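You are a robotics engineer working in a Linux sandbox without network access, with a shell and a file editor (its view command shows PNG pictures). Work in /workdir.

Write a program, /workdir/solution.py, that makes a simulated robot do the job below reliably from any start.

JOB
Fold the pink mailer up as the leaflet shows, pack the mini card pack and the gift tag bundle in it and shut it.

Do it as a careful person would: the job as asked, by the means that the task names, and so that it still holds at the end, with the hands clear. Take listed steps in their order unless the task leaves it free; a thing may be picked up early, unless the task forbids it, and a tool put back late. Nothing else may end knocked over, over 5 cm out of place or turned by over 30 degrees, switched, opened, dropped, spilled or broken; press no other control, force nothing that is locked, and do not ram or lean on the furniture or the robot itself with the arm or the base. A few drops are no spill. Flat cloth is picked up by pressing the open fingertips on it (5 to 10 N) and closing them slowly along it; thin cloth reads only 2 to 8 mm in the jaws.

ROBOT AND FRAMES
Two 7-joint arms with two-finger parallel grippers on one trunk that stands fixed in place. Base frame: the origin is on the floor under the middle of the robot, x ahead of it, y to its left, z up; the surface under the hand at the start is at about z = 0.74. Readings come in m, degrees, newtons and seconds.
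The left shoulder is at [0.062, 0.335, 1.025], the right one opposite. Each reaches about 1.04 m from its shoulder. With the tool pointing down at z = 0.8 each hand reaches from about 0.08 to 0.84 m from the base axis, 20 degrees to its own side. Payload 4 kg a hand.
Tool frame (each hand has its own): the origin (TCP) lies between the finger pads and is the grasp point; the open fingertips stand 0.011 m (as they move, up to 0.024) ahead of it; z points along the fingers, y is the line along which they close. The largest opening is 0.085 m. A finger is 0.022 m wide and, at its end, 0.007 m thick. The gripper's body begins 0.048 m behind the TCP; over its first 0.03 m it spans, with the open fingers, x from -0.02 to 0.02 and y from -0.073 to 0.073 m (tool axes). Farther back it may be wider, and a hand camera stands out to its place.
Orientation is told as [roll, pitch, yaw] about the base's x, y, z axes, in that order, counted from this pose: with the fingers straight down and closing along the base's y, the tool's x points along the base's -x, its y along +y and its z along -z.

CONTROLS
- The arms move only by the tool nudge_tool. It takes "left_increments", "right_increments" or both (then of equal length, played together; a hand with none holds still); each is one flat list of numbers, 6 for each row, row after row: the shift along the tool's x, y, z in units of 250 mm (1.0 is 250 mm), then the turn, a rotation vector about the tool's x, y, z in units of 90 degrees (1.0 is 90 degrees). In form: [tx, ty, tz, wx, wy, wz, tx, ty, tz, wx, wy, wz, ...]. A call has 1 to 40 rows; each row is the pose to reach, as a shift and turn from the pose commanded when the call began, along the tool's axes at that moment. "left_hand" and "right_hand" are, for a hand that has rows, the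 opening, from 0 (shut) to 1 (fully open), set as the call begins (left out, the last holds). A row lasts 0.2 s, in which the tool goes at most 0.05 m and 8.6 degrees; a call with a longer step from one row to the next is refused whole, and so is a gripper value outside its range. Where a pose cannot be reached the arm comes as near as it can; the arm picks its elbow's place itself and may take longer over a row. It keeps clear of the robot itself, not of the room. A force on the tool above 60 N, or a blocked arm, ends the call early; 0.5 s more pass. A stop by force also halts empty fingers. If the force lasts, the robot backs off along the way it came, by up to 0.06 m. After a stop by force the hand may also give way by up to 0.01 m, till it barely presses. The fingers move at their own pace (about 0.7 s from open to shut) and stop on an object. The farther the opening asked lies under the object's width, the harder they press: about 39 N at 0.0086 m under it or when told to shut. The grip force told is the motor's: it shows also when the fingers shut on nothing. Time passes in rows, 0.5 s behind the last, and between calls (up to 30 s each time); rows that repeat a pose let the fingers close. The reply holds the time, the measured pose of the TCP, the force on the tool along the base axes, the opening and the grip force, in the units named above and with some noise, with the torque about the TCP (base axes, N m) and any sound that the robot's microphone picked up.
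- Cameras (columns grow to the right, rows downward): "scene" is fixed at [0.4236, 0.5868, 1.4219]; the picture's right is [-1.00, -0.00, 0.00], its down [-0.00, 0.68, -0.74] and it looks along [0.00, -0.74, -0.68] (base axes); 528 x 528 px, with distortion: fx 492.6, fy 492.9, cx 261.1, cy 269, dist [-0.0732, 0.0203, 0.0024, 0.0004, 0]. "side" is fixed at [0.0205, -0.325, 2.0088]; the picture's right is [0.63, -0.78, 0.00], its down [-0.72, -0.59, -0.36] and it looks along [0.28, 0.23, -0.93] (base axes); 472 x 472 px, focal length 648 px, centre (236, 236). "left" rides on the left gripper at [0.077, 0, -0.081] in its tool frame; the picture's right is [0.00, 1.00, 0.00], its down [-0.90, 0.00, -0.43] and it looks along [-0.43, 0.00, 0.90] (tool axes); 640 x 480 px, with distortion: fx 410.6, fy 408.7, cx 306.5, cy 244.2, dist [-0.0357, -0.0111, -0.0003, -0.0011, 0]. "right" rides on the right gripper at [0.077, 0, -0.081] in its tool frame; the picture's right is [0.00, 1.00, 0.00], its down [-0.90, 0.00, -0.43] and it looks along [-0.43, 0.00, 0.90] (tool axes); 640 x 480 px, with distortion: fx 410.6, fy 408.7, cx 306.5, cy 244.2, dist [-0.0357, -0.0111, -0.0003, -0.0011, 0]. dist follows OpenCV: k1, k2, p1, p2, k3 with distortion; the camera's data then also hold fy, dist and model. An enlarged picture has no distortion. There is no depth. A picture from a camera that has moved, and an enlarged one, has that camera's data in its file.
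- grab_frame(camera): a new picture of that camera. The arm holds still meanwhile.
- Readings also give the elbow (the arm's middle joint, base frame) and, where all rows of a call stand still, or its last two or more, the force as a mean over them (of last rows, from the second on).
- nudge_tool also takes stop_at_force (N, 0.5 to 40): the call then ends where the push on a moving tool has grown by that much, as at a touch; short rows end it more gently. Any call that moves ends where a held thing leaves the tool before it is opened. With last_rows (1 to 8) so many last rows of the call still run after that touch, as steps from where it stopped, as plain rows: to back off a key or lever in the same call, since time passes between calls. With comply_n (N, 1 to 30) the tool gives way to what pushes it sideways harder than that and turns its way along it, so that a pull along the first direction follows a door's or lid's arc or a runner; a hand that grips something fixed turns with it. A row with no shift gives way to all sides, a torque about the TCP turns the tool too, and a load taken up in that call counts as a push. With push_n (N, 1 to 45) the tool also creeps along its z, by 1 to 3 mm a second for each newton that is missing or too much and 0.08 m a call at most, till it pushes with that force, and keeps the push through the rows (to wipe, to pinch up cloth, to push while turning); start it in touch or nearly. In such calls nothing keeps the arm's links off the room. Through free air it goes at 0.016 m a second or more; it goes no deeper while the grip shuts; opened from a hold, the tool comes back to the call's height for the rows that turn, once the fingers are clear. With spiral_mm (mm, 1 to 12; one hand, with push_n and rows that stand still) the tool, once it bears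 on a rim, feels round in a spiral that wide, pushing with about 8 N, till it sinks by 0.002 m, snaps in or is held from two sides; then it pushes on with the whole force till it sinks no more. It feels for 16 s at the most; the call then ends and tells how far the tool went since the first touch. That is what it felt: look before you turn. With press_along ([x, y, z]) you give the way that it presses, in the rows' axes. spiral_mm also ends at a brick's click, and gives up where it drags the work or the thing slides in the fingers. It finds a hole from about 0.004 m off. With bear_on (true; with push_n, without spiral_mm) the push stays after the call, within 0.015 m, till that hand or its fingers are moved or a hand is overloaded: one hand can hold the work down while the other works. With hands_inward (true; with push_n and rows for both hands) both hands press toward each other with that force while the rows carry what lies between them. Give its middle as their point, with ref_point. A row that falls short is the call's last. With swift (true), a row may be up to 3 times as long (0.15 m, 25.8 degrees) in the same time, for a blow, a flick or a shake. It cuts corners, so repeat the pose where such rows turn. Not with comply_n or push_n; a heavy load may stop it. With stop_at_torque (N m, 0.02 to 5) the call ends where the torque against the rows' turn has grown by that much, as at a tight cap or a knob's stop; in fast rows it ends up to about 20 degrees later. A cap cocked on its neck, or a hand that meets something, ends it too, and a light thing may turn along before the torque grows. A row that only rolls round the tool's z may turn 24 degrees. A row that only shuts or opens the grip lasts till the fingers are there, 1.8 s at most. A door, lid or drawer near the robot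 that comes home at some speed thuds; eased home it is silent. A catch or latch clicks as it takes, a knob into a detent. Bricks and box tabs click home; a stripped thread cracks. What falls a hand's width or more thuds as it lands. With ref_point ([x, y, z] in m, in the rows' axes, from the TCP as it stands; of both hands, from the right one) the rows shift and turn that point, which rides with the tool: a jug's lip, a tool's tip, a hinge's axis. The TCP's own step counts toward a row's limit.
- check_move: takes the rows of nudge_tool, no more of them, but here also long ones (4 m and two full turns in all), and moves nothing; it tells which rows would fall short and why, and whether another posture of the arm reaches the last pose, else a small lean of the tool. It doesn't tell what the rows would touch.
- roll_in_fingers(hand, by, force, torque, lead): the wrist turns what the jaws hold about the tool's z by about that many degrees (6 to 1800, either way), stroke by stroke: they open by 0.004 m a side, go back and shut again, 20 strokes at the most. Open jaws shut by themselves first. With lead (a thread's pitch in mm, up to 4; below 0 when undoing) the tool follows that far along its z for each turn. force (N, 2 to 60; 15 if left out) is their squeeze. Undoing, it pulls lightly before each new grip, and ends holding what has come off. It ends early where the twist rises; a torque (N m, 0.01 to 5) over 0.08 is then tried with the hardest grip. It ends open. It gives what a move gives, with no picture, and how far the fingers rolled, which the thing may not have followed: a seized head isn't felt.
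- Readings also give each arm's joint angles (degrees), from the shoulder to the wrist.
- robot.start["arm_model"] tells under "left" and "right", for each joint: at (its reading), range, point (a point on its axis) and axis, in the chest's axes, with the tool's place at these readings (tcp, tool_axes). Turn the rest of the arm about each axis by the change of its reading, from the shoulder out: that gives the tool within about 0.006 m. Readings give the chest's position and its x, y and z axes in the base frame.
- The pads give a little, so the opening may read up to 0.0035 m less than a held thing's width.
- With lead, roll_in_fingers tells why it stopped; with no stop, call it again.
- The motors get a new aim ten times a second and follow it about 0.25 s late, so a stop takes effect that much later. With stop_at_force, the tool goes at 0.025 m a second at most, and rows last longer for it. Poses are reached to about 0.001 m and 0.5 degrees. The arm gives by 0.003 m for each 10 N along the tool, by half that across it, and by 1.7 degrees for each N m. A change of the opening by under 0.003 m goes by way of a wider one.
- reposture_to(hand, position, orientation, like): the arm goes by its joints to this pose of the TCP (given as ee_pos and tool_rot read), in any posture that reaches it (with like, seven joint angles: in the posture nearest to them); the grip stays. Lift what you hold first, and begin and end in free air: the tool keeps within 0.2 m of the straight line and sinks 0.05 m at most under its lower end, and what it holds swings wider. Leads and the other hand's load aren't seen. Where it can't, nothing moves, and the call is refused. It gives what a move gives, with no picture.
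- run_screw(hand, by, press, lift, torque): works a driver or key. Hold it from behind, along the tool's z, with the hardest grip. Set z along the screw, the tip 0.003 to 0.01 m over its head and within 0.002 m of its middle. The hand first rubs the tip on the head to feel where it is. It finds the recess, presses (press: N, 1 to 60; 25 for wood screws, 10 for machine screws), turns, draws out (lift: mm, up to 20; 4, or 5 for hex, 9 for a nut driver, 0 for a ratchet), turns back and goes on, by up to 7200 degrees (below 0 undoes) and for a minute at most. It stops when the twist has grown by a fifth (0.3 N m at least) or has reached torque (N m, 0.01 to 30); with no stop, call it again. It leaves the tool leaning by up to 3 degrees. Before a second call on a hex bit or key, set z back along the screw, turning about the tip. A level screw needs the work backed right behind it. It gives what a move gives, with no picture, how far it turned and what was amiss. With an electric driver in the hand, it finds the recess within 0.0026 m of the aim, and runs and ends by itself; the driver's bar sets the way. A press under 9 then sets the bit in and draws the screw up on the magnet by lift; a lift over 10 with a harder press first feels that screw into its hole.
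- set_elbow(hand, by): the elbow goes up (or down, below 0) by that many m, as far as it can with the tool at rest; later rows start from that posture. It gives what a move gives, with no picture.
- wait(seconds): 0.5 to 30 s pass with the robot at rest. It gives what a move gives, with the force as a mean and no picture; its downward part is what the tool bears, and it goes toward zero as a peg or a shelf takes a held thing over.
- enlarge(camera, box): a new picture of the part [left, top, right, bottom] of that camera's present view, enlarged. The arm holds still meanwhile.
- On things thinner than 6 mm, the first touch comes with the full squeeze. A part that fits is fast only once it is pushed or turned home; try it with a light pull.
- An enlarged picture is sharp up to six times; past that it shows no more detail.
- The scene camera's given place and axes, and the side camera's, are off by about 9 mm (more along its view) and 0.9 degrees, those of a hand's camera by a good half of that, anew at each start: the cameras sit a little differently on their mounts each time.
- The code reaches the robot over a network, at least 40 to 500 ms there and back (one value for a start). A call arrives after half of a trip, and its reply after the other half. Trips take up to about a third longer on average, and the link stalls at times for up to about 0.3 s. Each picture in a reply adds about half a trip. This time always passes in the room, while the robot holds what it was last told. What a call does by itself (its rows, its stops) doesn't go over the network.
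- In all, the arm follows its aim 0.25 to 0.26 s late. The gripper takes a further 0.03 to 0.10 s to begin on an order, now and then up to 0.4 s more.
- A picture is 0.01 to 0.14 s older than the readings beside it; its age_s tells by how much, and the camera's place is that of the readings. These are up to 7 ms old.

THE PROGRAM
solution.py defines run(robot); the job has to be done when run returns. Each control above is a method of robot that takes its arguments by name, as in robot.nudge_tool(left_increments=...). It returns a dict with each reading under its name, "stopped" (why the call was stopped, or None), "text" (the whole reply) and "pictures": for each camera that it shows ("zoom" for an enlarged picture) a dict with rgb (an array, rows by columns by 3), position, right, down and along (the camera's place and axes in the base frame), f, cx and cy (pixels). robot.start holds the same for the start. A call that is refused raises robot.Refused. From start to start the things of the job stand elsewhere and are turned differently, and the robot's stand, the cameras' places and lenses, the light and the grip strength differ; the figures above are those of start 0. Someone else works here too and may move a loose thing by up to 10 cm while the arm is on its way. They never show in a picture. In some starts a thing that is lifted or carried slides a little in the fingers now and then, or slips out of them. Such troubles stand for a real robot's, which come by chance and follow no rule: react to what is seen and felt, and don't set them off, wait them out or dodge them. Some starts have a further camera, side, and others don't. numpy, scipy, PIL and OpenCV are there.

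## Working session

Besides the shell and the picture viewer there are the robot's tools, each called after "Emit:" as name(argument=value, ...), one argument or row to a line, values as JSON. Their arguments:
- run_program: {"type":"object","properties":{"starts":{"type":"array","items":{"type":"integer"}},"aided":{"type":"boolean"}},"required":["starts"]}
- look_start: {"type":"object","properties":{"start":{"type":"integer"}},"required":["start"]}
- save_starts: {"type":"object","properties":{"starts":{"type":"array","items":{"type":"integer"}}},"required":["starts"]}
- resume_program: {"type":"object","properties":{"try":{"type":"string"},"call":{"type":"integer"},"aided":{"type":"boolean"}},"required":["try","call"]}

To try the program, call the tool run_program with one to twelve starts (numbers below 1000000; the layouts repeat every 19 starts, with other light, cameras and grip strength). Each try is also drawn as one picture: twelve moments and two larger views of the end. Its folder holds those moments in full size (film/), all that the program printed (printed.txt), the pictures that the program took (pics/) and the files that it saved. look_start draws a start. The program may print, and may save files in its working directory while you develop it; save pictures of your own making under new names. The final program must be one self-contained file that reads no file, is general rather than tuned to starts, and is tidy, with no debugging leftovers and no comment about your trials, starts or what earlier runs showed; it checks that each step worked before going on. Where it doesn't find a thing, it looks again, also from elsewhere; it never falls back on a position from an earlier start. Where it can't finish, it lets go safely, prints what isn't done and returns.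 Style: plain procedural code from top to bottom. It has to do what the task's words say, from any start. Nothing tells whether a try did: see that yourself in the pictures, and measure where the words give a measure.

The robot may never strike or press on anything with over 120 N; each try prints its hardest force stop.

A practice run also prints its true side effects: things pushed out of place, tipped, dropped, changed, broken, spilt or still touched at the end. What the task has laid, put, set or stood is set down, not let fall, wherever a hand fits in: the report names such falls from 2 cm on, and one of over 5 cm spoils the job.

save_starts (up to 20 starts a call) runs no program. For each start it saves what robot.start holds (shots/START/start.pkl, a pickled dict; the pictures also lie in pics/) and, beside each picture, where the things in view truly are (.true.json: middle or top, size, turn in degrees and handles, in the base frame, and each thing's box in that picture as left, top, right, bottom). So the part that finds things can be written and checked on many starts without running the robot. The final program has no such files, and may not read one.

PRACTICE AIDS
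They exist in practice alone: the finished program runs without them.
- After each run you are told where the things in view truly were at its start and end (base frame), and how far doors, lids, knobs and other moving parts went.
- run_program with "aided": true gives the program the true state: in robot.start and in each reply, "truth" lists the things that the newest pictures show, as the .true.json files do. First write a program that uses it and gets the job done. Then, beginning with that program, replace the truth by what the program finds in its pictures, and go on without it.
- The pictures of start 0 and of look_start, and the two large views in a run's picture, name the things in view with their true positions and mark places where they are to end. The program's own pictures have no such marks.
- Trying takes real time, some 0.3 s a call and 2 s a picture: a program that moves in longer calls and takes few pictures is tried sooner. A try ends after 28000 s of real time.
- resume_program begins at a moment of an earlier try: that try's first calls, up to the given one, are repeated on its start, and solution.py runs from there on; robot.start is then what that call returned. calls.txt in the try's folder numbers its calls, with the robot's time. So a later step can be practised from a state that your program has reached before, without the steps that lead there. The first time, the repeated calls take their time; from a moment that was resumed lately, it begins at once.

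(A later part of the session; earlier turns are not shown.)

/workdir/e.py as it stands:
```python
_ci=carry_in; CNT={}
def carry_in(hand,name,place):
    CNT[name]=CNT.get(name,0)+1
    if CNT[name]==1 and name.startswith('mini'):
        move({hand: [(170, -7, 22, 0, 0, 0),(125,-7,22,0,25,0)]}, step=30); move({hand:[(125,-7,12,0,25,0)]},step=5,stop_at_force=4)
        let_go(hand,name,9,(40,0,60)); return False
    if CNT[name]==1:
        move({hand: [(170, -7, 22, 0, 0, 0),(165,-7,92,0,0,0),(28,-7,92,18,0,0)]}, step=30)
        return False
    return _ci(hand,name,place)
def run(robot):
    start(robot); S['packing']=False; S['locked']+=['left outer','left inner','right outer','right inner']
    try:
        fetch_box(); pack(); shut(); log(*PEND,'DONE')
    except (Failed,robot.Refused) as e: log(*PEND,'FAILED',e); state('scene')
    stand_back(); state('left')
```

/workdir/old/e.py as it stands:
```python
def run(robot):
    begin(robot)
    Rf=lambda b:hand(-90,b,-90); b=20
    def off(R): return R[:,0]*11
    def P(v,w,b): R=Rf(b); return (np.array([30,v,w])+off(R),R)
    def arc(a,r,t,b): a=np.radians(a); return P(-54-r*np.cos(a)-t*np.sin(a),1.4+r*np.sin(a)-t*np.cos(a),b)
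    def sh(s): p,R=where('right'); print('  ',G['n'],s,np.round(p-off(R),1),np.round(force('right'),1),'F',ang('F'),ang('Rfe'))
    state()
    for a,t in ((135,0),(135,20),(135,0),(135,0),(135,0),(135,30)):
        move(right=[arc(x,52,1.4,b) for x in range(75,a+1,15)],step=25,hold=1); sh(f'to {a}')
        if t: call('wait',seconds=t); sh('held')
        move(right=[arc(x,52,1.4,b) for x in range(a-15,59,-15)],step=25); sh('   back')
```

```bash
cd /workdir; ls; wc -l [a-d]_*.py dev.py e.py e_full.py; cat mk; cat dev.py; cat e_full.py
```

```text
a_motion.py
b_vision.py
c_find.py
c_ops.py
chk.py
d_job.py
dev.py
dry.py
e.py
e_full.py
geo.py
lg
mk
off.py
old
pics
runs
shots
solution.py
start0
t10.py
t11.py
t12.py
t13.py
t14.py
t15.py
t16.py
t17.py
t18.py
t19.py
t2.py
t20.py
t21.py
t22.py
t3.py
t5.py
t6.py
t7.py
t8.py
t9.py
tr.py
v
zs
  204 a_motion.py
  294 b_vision.py
  251 c_find.py
  306 c_ops.py
  288 d_job.py
  116 dev.py
   16 e.py
    5 e_full.py
 1480 total
#!/usr/bin/env python3
import sys,pickle,glob
res=None
if len(sys.argv)>2:
    d=glob.glob('/workdir/runs/'+(sys.argv[1] if '_' in sys.argv[1] else '%03d_*'%int(sys.argv[1])))[0]; res=pickle.load(open(d+'/kept.pkl','rb'))[int(sys.argv[2])]; print(d)
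src=''.join(open(f).read() for f in sorted(glob.glob('/workdir/[a-d]_*.py')))
open('/workdir/solution.py','w').write('RESUME=%r\n'%res+src+open('/workdir/dev.py').read()+open('/workdir/e.py').read())
compile(open('/workdir/solution.py').read(),'s','exec')

# ---- dev hooks
import pickle
np.set_printoptions(suppress=True,linewidth=200)
LOG=[]; KEPT={}; T={}; TRACE=[]
def log(*a):
    LOG.append(' '.join(str(x) for x in a).replace(', ',' ')); open('log.txt','w').write(' | '.join(LOG).replace('  ',' ')+'\n')
SH={'front wall':'F','back wall':'B','lid':'lid','tuck flap':'tuck'}
for _s in('left','right'):
    for _a,_b in(('front ear','fe'),('back ear','be'),('outer wall','o'),('wall top','t'),('inner wall','i'),('lid wing','w')): SH[_s+' '+_a]=_s[0].upper()+_b
def note(t):
    if t: T.clear()
    for x in (t['things'] if isinstance(t,dict) else t or []): T[x['name'].replace('pink mailer ','')]=x
def angles(): return {SH[n]:T[n]['now'] for n in SH if n in T}
_call=call
def call(name,**k):
    r=_call(name,**k); S['n']=S.get('n',0)+1; note(r.get('truth'))
    odd=[l for l in r['text'].split('\n') if not any(l.startswith(s) for s in('clock','left_','right_','chest','left joints','right joints'))]
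    odd=[o for o in odd if 'as was asked' not in o and 'stops so far' not in o]
    if odd and odd[0].startswith('heard: click click') and len(odd)==1: PEND.append('cc')
    elif odd and name not in('grab_frame','enlarge'): log('   !',S['n'],[o[:48] if o.startswith('stopped in') and 'as was asked' in o else o[:200] for o in odd])
    if name!='nudge_tool': keep()
    return r
def keep():
    KEPT[S['n']]=pickle.dumps({k:v for k,v in S.items() if k not in('robot','reply')}); pickle.dump(KEPT,open('kept.pkl','wb'))
    TRACE.append(dict(n=S['n'],box=S['box'].copy(),folds=dict(S['folds']),mount=dict(S['mount']),T=dict(T),frame=S['frame'].copy(),tool={h:measured(h) for h in HANDS},gap={h:width(h) for h in HANDS},A=angles(),F={h:force(h) for h in HANDS},q={h:S['reply'][h+'_joint angles'] for h in HANDS})); pickle.dump(TRACE,open('trace.pkl','wb'))
_move=move
def move(paths,*a,**k):
    ok=_move(paths,*a,**k); keep()
    if S.get('verbose',False): show('',[h for h in HANDS if h in paths or h in (k.get('gaps') or {})])
    return ok
LAST={}
def show(tag='',hs=HANDS):
    s=f"{S['n']:3d} {S['reply']['clock']:.0f}s {tag}"
    for h in hs:
        p=where(h); s+=f" {h[0].upper()}{np.round(p[:3],1).tolist()}{np.round(p[3:]).astype(int).tolist()} F{np.round(force(h),1).tolist()}"+(f" g{width(h):.0f}" if S['gap'][h] or width(h)>0.5 else '')
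    A=angles(); s+=' '+' '.join(f'{n}={v:.0f}' for n,v in A.items() if abs(v-LAST.get(n,0))>0.9); LAST.update({n:v for n,v in A.items() if abs(v-LAST.get(n,0))>0.9})
    log(s)
def state(cam='side'):
    if cam: call('grab_frame',camera=cam)
    s=' '.join(f'{n}={v:.0f}' for n,v in angles().items() if abs(v)>0.9); m=T.get('pink mailer')
    if m: s+=f" | box {np.round(frame_axes('right').T@(np.array(m['centre'])*1000-S['frame'][:3])).tolist()} yaw {m['yaw']} tilt {m['tilt']}"
    log(S['n'],'   STATE',s)
def true_frame(cam='side'):
    import geo_panels
def reframe(cam='side'):
    if cam: call('grab_frame',camera=cam)
    P={'right inner wall':(183.1,0),'left inner wall':(-183.1,0),'right outer wall':(118,0),'left outer wall':(-118,0),'right wall top':(151,0),'left wall top':(-151,0),'back wall':(0,83.5),'lid':(0,165.4),'tuck flap':(0,243.6),'left back ear':(-108.6,82.1),'right back ear':(108.6,82.1),'pink mailer':(0,0),'left lid wing':(-98.6,166),'right lid wing':(98.6,166)}
    a=[P[k] for k in P if k in T and T[k]['centre'][2]<0.7435]; b=[T[k]['centre'][:2] for k in P if k in T and T[k]['centre'][2]<0.7435]
    Q={'front wall':(0,-54),'back wall':(0,54),'right outer wall':(88.3,0),'left outer wall':(-88.3,0)}
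    a+=[Q[k] for k in Q if k in T]; b+=[T[k]['pivot'][:2] for k in Q if k in T]
    a=np.array(a)@[1,1j]; b=np.array(b)@[1000,1000j]
    if len(a)<3: m=T['pink mailer']; S['frame']=np.array([m['centre'][0]*1000,m['centre'][1]*1000,740,m['yaw']])
    else:
        e=((b-b.mean())*np.conj(a-a.mean())).sum(); e/=abs(e); o=b.mean()-e*a.mean(); S['frame']=np.array([o.real,o.imag,740,np.degrees(np.angle(e))])
    log(S['n'],'   frame',S['frame'].round(1).tolist(),len(a)); keep()
def snap(box,cam='scene'): return call('enlarge',camera=cam,box=box)
def start(robot):
    if 'left_ee_pos' not in robot.start: robot.start.update({k:v for k,v in robot.wait(seconds=0.5).items() if k!='pictures'}); extra=1
    else: extra=0
    begin(robot); S['side']='side' in robot.start.get('pictures',{}); S['n']=0; note(robot.start.get('truth'))
    if RESUME: S.update(pickle.loads(RESUME))
    S['n']+=extra

def true_box():
    P={'right inner wall':(183.1,0),'left inner wall':(-183.1,0),'right outer wall':(118,0),'left outer wall':(-118,0),'right wall top':(151,0),'left wall top':(-151,0),'back wall':(0,83.5),'lid':(0,165.4),'tuck flap':(0,243.6),'left back ear':(-108.6,82.1),'right back ear':(108.6,82.1),'pink mailer':(0,0),'left lid wing':(-98.6,166),'right lid wing':(98.6,166)}
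    a=[P[k] for k in P if k in T and T[k]['centre'][2]<0.7425]; b=[T[k]['centre'][:2] for k in P if k in T and T[k]['centre'][2]<0.7425]
    Q={'front wall':(0,-54),'back wall':(0,54),'right outer wall':(88.3,0),'left outer wall':(-88.3,0)}
    a+=[Q[k] for k in Q if k in T]; b+=[T[k]['pivot'][:2] for k in Q if k in T]
    if len(a)<2: return np.full(4,np.nan)
    a=np.array(a)@[1,1j]; b=np.array(b)@[1000,1000j]
    e=((b-b.mean())*np.conj(a-a.mean())).sum(); e/=abs(e); o=b.mean()-e*a.mean(); return np.array([o.real,o.imag,740,np.degrees(np.angle(e))])
def qs(): return ' '.join(h[0]+str(np.round(S['reply'][h+'_joint angles']).astype(int).tolist()) for h in HANDS)
def boxline():
    e=S['box']-true_box(); e[3]=wrap(e[3]); return f"box{S['box'].round(1).tolist()}"+(f" err{e[[0,1,3]].round(1).tolist()}" if T else '')
def traced(name,extra):
    f=globals()[name]
    def g(*a,**k):
        r=f(*a,**k); keep(); log(S['n'],f"{S['reply']['clock']:.0f}s",name,*[np.round(x,0).tolist() if not isinstance(x,(str,tuple,list)) else x if isinstance(x,str) else ''.join(y[0] for y in x) for x in a[:1 if name=='locate' else 3]],extra(r)); return r
    globals()[name]=g
def inbox(p): return None if p is None else np.r_[turn(W,S['box'][3]).T@(p[:3]-S['box'][:3]),wrap(p[3]-S['box'][3],180),p[4]*100].round().astype(int).tolist()
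def tbox(n): return inbox(np.r_[np.array(T[n]['centre'])*1000+W*9,T[n]['yaw'],T[n]['tilt']/100]) if n in T else ''
FN={'front':'F','back':'B','lid':'lid','tuck':'tuck'}
for _s in HANDS:
    for _a,_b in(('fe','front ear'),('be','back ear'),('o','outer'),('t','top'),('i','inner'),('w','wing')): FN[_s+' '+_b]=_s[0].upper()+_a
PREV={}
def foldline():
    A=angles(); o=[]
    for k,v in S['folds'].items():
        t=A.get(FN[k])
        if k not in S['locked'] and (abs(v-PREV.get(k,0))>1.9 or t is not None and abs(t-v)>2.5): PREV[k]=v; o.append(f"{FN[k]}={v:.0f}"+(f"/{t:.0f}" if t is not None and abs(t-v)>1.5 else ''))
    return ' '.join(o)
def boxline():
    e=S['box']-true_box(); e[3]=wrap(e[3]); return f"box{S['box'][[0,1,3]].round().astype(int).tolist()}"+(f" err{e[[0,1,3]].round(1).tolist()}" if T and np.abs(e[[0,1,3]]).max()>1 else '')
def traced(name,extra):
    f=globals()[name]
    def g(*a,**k):
        r=f(*a,**k); keep(); x=extra(r)
        if x is None: PEND.append(''.join(w[:2] for w in name.split('_'))+''.join('.'+y[0] for y in a[:1] if isinstance(y,str)))
        else: log(*PEND,f"{name if name!='locate' else '>'}@{S['n']}",x); PEND.clear()
        return r
    globals()[name]=g
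PEND=[]
traced('survey',lambda r:f"{boxline()} foot {S['foot']:.0f} {[p[[0,1,3]].round().astype(int).tolist() for p in S['items'].values()]}")
traced('calibrate',lambda r:boxline())
traced('square_up',lambda r:boxline())
traced('pick',lambda r:f"w{width(r):.1f} {where(r)[:4].round().astype(int).tolist()}")
traced('seek',lambda r:str([p[[0,1,3]].round().astype(int).tolist() for p in S['items'].values()]))
def moved():
    b=boxline(); p=S.get('pbox'); S['pbox']=S['box'].copy()
    return b if p is None or np.abs(p-S['box']).max()>3 or 'err' in b else ''
traced('locate',lambda r:f"{moved()} m{mismatch(r,S['box'],S['folds'])*100:.0f} {foldline()}")
for _n in 'drag start_front_wall raise_back_wall overfold_back_wall raise_front_wall fold_ears grip_front_wall straighten_back_wall raise_side roll_side crease_strip draw_box latch_side grip_lid fold_tuck fold_wing hold_side_wall close_lid fetch_box reseat'.split(): traced(_n,lambda r:None)
traced('in_fingers',lambda r:f"{r} {[tbox(n) for n in ITEMS if n in T]}")
traced('lies_inside',lambda r:f"{r} {[(inbox(S['items'][n])[:4],tbox(n)) for n in ITEMS if n in T and abs(tbox(n)[0])<200]}")
traced('press_lid',lambda r:str(r))
def run(robot):
    start(robot)
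    try: job(); log(*PEND,'DONE',f"{S['reply']['clock']:.0f}s")
    except (Failed,robot.Refused) as e: log(*PEND,'FAILED',e); state('scene')
    stand_back(); state('left')
```

```bash
cd /workdir; cat a_motion.py; cat d_job.py
```

```text
import re

import cv2
import numpy as np
from scipy.ndimage import map_coordinates
from scipy.optimize import least_squares
from scipy.spatial.transform import Rotation

HANDS = ("left", "right")
SIDE = {"left": -1, "right": 1}
OTHER = {"left": "right", "right": "left"}
U, V, W = np.eye(3)
CARD = 2.8
GIVE = 0.5
S = {}


class Failed(Exception):
    """A step that could not be done."""


def attempts(trouble, count=3):
    """Counts the tries at a step and gives up after the last."""
    yield from range(count)
    raise Failed(trouble)


# ---------------------------------------------------------------- motion

def turn(axis, degrees):
    return Rotation.from_rotvec(np.asarray(axis, float) * np.radians(degrees)).as_matrix()


def sin(degrees):
    return np.sin(np.radians(degrees))


def cos(degrees):
    return np.cos(np.radians(degrees))


def wrap(degrees, period=360):
    return (degrees + period / 2) % period - period / 2


def tip_ahead(gap):
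    """How far the fingertips stand ahead of the TCP."""
    return np.sqrt(57.5 ** 2 - (gap / 2 - 5.7) ** 2) - 33.2


def axes_of(pose):
    """Tool axes of a pose, on the hand's own side."""
    twist, out, back = pose[3:]
    upright = np.array([[0, -1, 0], [-1, 0, 0], [0, 0, -1.0]])
    return turn([-back, out, 0], 1) @ turn(W, -twist) @ upright


def at(point, twist, out=0, back=0, x=0, y=0):
    """The pose that puts the fingertips' point (x, y) at the given place."""
    pose = np.array([*point, twist, out, back], float)
    pose[:3] -= axes_of(pose) @ [x, y, 0]
    return pose


def shifted(pose, *shift):
    return pose + np.r_[shift, np.zeros(6 - len(shift))]


def frame_axes(hand):
    return turn(W, S["frame"][3]) @ np.diag([SIDE[hand], 1, 1])


def to_tool(hand, pose):
    """TCP and tool axes in the base frame."""
    axes = frame_axes(hand) @ axes_of(pose) @ np.diag([1, SIDE[hand], 1])
    tip = S["frame"][:3] + frame_axes(hand) @ pose[:3]
    return tip - axes[:, 2] * tip_ahead(S["gap"][hand]), axes


def to_pose(hand, tcp, axes):
    tip = frame_axes(hand).T @ (tcp + axes[:, 2] * tip_ahead(S["gap"][hand]) - S["frame"][:3])
    axes = frame_axes(hand).T @ axes
    wrist = -axes[:, 2]
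    lean = wrist[:2] * np.degrees(np.arccos(min(wrist[2], 1))) / max(np.hypot(*wrist[:2]), 1e-9)
    camera = turn([lean[1], -lean[0], 0], 1) @ axes[:, 0]
    twist = (np.degrees(np.arctan2(-camera[0], -camera[1])) + 50) % 360 - 50
    return np.r_[tip, twist, lean]


def measured(hand):
    reply = S["reply"]
    axes = Rotation.from_euler("xyz", reply[hand + "_tool_rot"], degrees=True).as_matrix() @ np.diag([-1, 1, -1])
    return np.array(reply[hand + "_ee_pos"]) * 1000, axes


def where(hand):
    return to_pose(hand, *measured(hand))


def aim(hand):
    return to_pose(hand, *S["aim"][hand])


def force(hand):
    return frame_axes(hand).T @ np.array(S["reply"][hand + "_ft_force"])


def width(hand):
    return S["reply"][hand + "_gripper_width"] * 1000


def call(name, **arguments):
    reply = getattr(S["robot"], name)(**arguments)
    if "left_ee_pos" in reply:
        S["reply"] = reply
    S["clicks"] += "".join(re.findall("heard:.*", reply["text"])).count("click")
    return reply


def move(paths, gaps=None, step=45, rest=0, press=None, **options):
    """Lead the hands through their lists of poses together; tell whether they got to the end."""
    paths = dict(paths)
    for hand in paths:
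        if hand in S["loaded"] and np.linalg.norm(force(hand)) < 2.2:
            S["aim"][hand] = measured(hand)
            S["loaded"].discard(hand)
    for hand, gap in (gaps or {}).items():
        paths.setdefault(hand, [aim(hand)])
        S["gap"][hand] = gap
        options[hand + "_hand"] = gap / 85
    rows = {hand: [S["aim"][hand]] for hand in paths}
    for i in range(max(len(path) for path in paths.values())):
        legs = {hand: (to_pose(hand, *rows[hand][-1]), np.asarray(path[min(i, len(path) - 1)], float))
                for hand, path in paths.items()}
        count = 1
        for hand, (a, b) in legs.items():
            tools = [to_tool(hand, a + (b - a) * t) for t in np.linspace(0, 1, 9)]
            for (p, first), (q, second) in zip(tools, tools[1:]):
                angle = np.degrees(Rotation.from_matrix(first.T @ second).magnitude())
                count = max(count, int(8 * max(np.linalg.norm(q - p) / step, angle / 8.2)) + 1)
        for hand, (a, b) in legs.items():
            rows[hand] += [to_tool(hand, a + (b - a) * (j + 1) / count) for j in range(count)]
    rows = {hand: row[1:] + row[-1:] * rest for hand, row in rows.items()}
    for first in range(0, len(rows[hand]), 40):
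        arguments = dict(options)
        for hand in rows:
            origin, axes = S["aim"][hand]
            part = rows[hand][first:first + 40]
            arguments[hand + "_increments"] = [
                float(value) for p, turned in part
                for value in np.r_[axes.T @ (p - origin) / 250,
                                   Rotation.from_matrix(axes.T @ turned).as_rotvec() / (np.pi / 2)]]
            if press is not None:
                arguments["press_along"] = [float(value) for value in axes.T @ frame_axes(hand) @ press]
            S["aim"][hand] = part[-1]
        reply = call("nudge_tool", **arguments)
        short = bool(reply["stopped"]) or "out of reach" in reply["text"]
        slipped = re.search(r"row (\d+).*left the tool", reply["text"])
        if short or "push_n" in options:
            for hand in HANDS if slipped else rows:
                tcp, axes = measured(hand)
                S["aim"][hand] = tcp - GIVE * np.array(reply[hand + "_ft_force"]), axes
                S["loaded"].add(hand)
        if slipped and not S["carrying"]:
            left = {hand: [to_pose(hand, *row) for row in rows[hand][first + int(slipped[1]) - 1:]] for hand in rows}
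            return move(left, step=step, press=press, **options)
        if short:
            return False
    return True


def use_frame(frame):
    S["frame"] = np.array(frame, float)


def table_frame():
    use_frame([0, 0, S["box"][2], -90])


def over(hand, point, height, twist=0, out=0, back=0):
    """The pose above a point of the table, in the table's frame."""
    return np.array([-point[1] * SIDE[hand], point[0], height, twist, out, back], float)


def reposture(hand, pose, like):
    """Go to a pose by the joints, so that the arm is in a known posture."""
    tcp, axes = to_tool(hand, pose)
    angles = Rotation.from_matrix(axes @ np.diag([-1, 1, -1])).as_euler("xyz", degrees=True)
    try:
        call("reposture_to", hand=hand, position=(tcp / 1000).tolist(), orientation=angles.tolist(), like=like)
    except S["robot"].Refused:
        return False
    S["aim"][hand] = measured(hand)
    S["loaded"].add(hand)
    return True


def begin(robot):
    S.clear()
    S.update(robot=robot, reply=robot.start, loaded=set(), carrying=None, clicks=0, folds={}, box=np.array([470, 80, 740, 0.0]),
             mount={hand: np.zeros(6) for hand in HANDS}, items={}, packing=False, locked=[])
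    table_frame()
    S["gap"] = {hand: max(0, width(hand)) for hand in HANDS}
    S["aim"] = {hand: measured(hand) for hand in HANDS}


# ---------------------------------------------------------------- the job

def lay_out():
    """Find everything, make room, and lay the mailer square before the robot."""
    get_ready()
    survey()
    clear_the_middle()
    get_ready()
    square_up()
    get_ready()
    calibrate()


def fold_back_wall():
    for attempt in attempts("the back wall would not lift off the table", 5):
        locate(HANDS)
        if square_up(2.5):
            get_ready()
            locate(HANDS)
        start_front_wall()
        locate(HANDS, "front")
        if S["folds"]["front"] > 7:
            raise_back_wall()
            locate(["left"], "back")
            if S["folds"]["back"] > 30:
                break
        get_ready()
    for attempt in attempts("the back wall would not stay up"):
        overfold_back_wall()
        get_ready()
        locate(HANDS, "back")
        if S["folds"]["back"] > 78:
            break


def fold_front_wall():
    bring_within_reach()
    for attempt in attempts("the front wall would not stay up"):
        raise_front_wall()
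        locate(["right"], "front", "back")
        if S["folds"]["front"] > 78:
            break


def ears_in(hand):
    locate([hand], "back", "front", hand + " front ear", hand + " back ear")
    return min(S["folds"][hand + " front ear"], S["folds"][hand + " back ear"]) > 76


def fold_all_ears():
    for attempt in attempts("the right ears would not stay in"):
        fold_ears("right")
        if ears_in("right"):
            break
    grip_front_wall("right")
    let_up("left", 10)
    move({"left": [(170, -10, 70, 0, 30, 0)]})
    locate(["left"], "back")
    for attempt in attempts("the left ears would not stay in"):
        fold_ears("left")
        straighten_back_wall()
        if ears_in("left") and S["folds"]["back"] > 82:
            break


def fold_side(hand):
    """Fold and latch one side wall while the other hand holds the front wall."""
    for attempt in attempts("the %s side would not lift off the table" % hand):
        raise_side(hand)
        locate([hand], hand + " inner")
        if S["folds"][hand + " inner"] > 14:
            break
    S["clicks"] = 0
    for attempt in attempts("the %s side did not latch" % hand, 5):
        if attempt:
            crease_strip(hand)
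            roll_side_again(hand)
        else:
            roll_side(hand)
        if latch_side(hand):
            break
    move({hand: [(190, -20, 120, 0, 25, 0)]})
    S["folds"].update({hand + part: 90 for part in (" outer", " top", " inner")})
    S["locked"] += [hand + " front ear", hand + " back ear", hand + " top"]
    leave_front_wall(OTHER[hand])
    get_ready()
    locate(HANDS, hand + " outer", hand + " inner")
    if S["folds"][hand + " outer"] < 84:
        raise Failed("the %s side did not stay up" % hand)
    S["folds"].update({hand + " outer": 90, hand + " inner": 88})
    S["locked"] += [hand + " outer", hand + " inner"]


def draw_box(hand, y):
    """Draw the box by its front wall to this place across the table."""
    grip_front_wall(hand)
    grip = aim(hand)
    S["box"] = np.array([WORK_X, y, S["box"][2], -90])
    use_frame(S["box"])
    move({hand: [grip]}, step=10)
    leave_front_wall(hand)


def fetch_box():
    """Find the box and, if it has shifted, draw it back."""
    for attempt in attempts("the box could not be brought within reach"):
        get_ready()
        locate(HANDS, "back")
        if within_reach():
            return
        draw_box("left" if S["box"][1] > 0 else "right", 0)


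def in_box(name):
    """The item's place and turn in the mailer's frame."""
    place = S["items"][name]
    return np.r_[turn(W, S["box"][3]).T @ (place[:3] - S["box"][:3]), wrap(place[3] - S["box"][3] - 90, 180)]


def in_fingers(hand, name):
    """How far the held item lies toward the hand's camera from the fingertips; None if it isn't seen."""
    view, (tcp, axes) = look(hand), measured(hand)
    upright = axes @ np.diag([1, -1, -1])
    view.update(place=upright.T @ (view["place"] - tcp), axes=upright.T @ view["axes"])
    seen = find_item(view, ITEMS[name], -tip_ahead(width(hand)) - 8)
    return None if seen is None else seen[0]


def lower_in(hand, name):
    """Lower the held item till it lies flat; tell whether it is still held and down in the box."""
    bottom = np.r_[aim(hand)[:2], 7, aim(hand)[3:]]
    move({hand: [bottom]}, step=5, stop_at_force=4)
    if holds(hand, name) and 23 < where(hand)[2] < 52:
        move({hand: [bottom]}, gaps={hand: ITEMS[name]["width"] - 3}, step=5, stop_at_force=10)
    return holds(hand, name) and where(hand)[2] < 42


def carry_in(hand, name, place):
    """Bring the held item low to the box's side, lift it over the wall and set it down inside."""
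    if not (move({hand: [(170, -7, aim(hand)[2], 0, 0, 0)]}, step=30) and holds(hand, name)):
        return False
    offset = in_fingers(hand, name)
    v = 3 + (-10 if offset is None else offset)
    if not (move({hand: [(165, v, 92, 0, 0, 0), (place, v, 92, 0, -12, 0)]}, step=30) and holds(hand, name)):
        return False
    if lower_in(hand, name):
        return True
    if holds(hand, name):
        move({hand: [(place, v, 125, 0, -12, 0), (190, v, 125, 0, 0, 0), (260, v, 55, 0, 0, 0)]},
             gaps={hand: ITEMS[name]["width"] - 8}, step=30)
        lower_in(hand, name)
    return False


def reseat(hand, name, place):
    """Take hold of an item that fell into the box and set it down properly."""
    u, v, _, skew = in_box(name)
    grip = at((u * SIDE[hand], v, 13), -SIDE[hand] * np.clip(skew, -40, 40), -9, 0, x=-10)
    move({hand: [shifted(grip, 0, 0, 130), shifted(grip, 0, 0, 60)]}, gaps={hand: ITEMS[name]["width"] + 9})
    move({hand: [grip]}, step=5, stop_at_force=8)
    if where(hand)[2] < 16:
        move({hand: [shifted(grip, 0, 0, -2.5)]}, gaps={hand: ITEMS[name]["width"] - 8}, rest=2)
        S["carrying"] = hand
        move({hand: [shifted(grip, 0, 0, 22), (place, -7, 35, 0, -9, 0)]}, step=10)
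        lower_in(hand, name)
    let_go(hand, name, 9, (0, 0, 80))


def lies_inside(hand, name):
    """Look into the box from above for an item that lies within its walls."""
    locate([hand], "back")
    move({hand: [(40, -25, 150, 0, 0, 0)]}, rest=1)
    seen = find_item(look(hand), ITEMS[name], S["box"][2] + CARD)
    if seen is None:
        return False
    S["items"][name] = seen
    u, v, _, skew = in_box(name)
    return np.all(np.abs([u, v]) + np.abs(turn(W, skew)[:2, :2]) @ [ITEMS[name]["width"] / 2, 42] < [85, 58])


def make_room(name):
    """Where an item lies close by the box, draw the box away from it."""
    hand = hand_for(name)
    if abs(in_box(name)[0]) < 240:
        locate([OTHER[hand]], "back")
        draw_box(OTHER[hand], np.clip(S["items"][name][1] + 250 * SIDE[hand], -150, 150))
        move({OTHER[hand]: [ASIDE]})


def put_in(name, place):
    """Put an item into the open box, this far to its hand's side of the middle."""
    for attempt in attempts("the %s could not be put into the box" % name, 6):
        make_room(name)
        hand = pick(name)
        locate([OTHER[hand]], "back")
        move({OTHER[hand]: [ASIDE]})
        set_down = carry_in(hand, name, place)
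        let_go(hand, name, 9, (0, 0, 80))
        inside = lies_inside(hand, name)
        if inside and not set_down:
            reseat(hand, name, place)
            inside = lies_inside(hand, name)
        move({hand: [ASIDE]})
        if inside:
            return
        seek(name)


def pack():
    S["packing"] = True
    move({hand: [ASIDE] for hand in HANDS})
    put_in("mini card pack", 34)
    put_in("gift tag bundle", 38)


def steady_box(hand):
    """See to it that this hand holds the box down by its side wall, and look at it with the other."""
    for attempt in attempts("the box could not be held down"):
        if attempt or not within_reach():
            leave_side_wall(hand)
            fetch_box()
        if not bears_down(hand):
            hold_side_wall(hand)
        locate([OTHER[hand]], "lid")
        if bears_down(hand) and abs(where(hand)[0] - 82) < 6:
            return


def fold_tuck_flap():
    for attempt in attempts("the tuck flap would not stay folded"):
        fetch_box()
        grip_lid("left")
        locate(["right"])
        if 1 < width("left") < 6:
            fold_tuck("right")
        leave_lid("left")
        locate(HANDS, "lid", "tuck", pose=AT_LID)
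        if S["folds"]["tuck"] > 40:
            break


def fold_lid_wing(hand):
    for attempt in attempts("the %s wing would not stay folded" % hand):
        steady_box(OTHER[hand])
        fold_wing(hand)
        leave_side_wall(OTHER[hand])
        locate(HANDS, "lid", hand + " wing")
        if S["folds"][hand + " wing"] > 85 - 3 * attempt:
            break


def shut():
    fold_tuck_flap()
    fold_lid_wing("right")
    fold_lid_wing("left")
    steady_box("right")
    close_lid("left")
    for attempt in attempts("the lid did not stay shut"):
        home = press_lid("left")
        if not attempt:
            leave_side_wall("right")
        locate(HANDS, "lid", pose=SIDELONG)
        if home and S["folds"]["lid"] + S["folds"]["back"] > 173:
            break


def stand_back():
    """Set down what is carried, let go of the mailer and take both hands away."""
    carrier, S["carrying"] = S["carrying"], None
    if carrier:
        move({carrier: [np.r_[aim(carrier)[:2], 0, aim(carrier)[3:]]]}, step=10, stop_at_force=4)
    move({}, gaps={hand: min(85, max(0, width(hand)) + 20) for hand in HANDS})
    get_ready()


def job():
    lay_out()
    fold_back_wall()
    fold_front_wall()
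    fold_all_ears()
    fold_side("left")
    grip_front_wall("left")
    locate(["right"], "back")
    fold_side("right")
    pack()
    shut()
```

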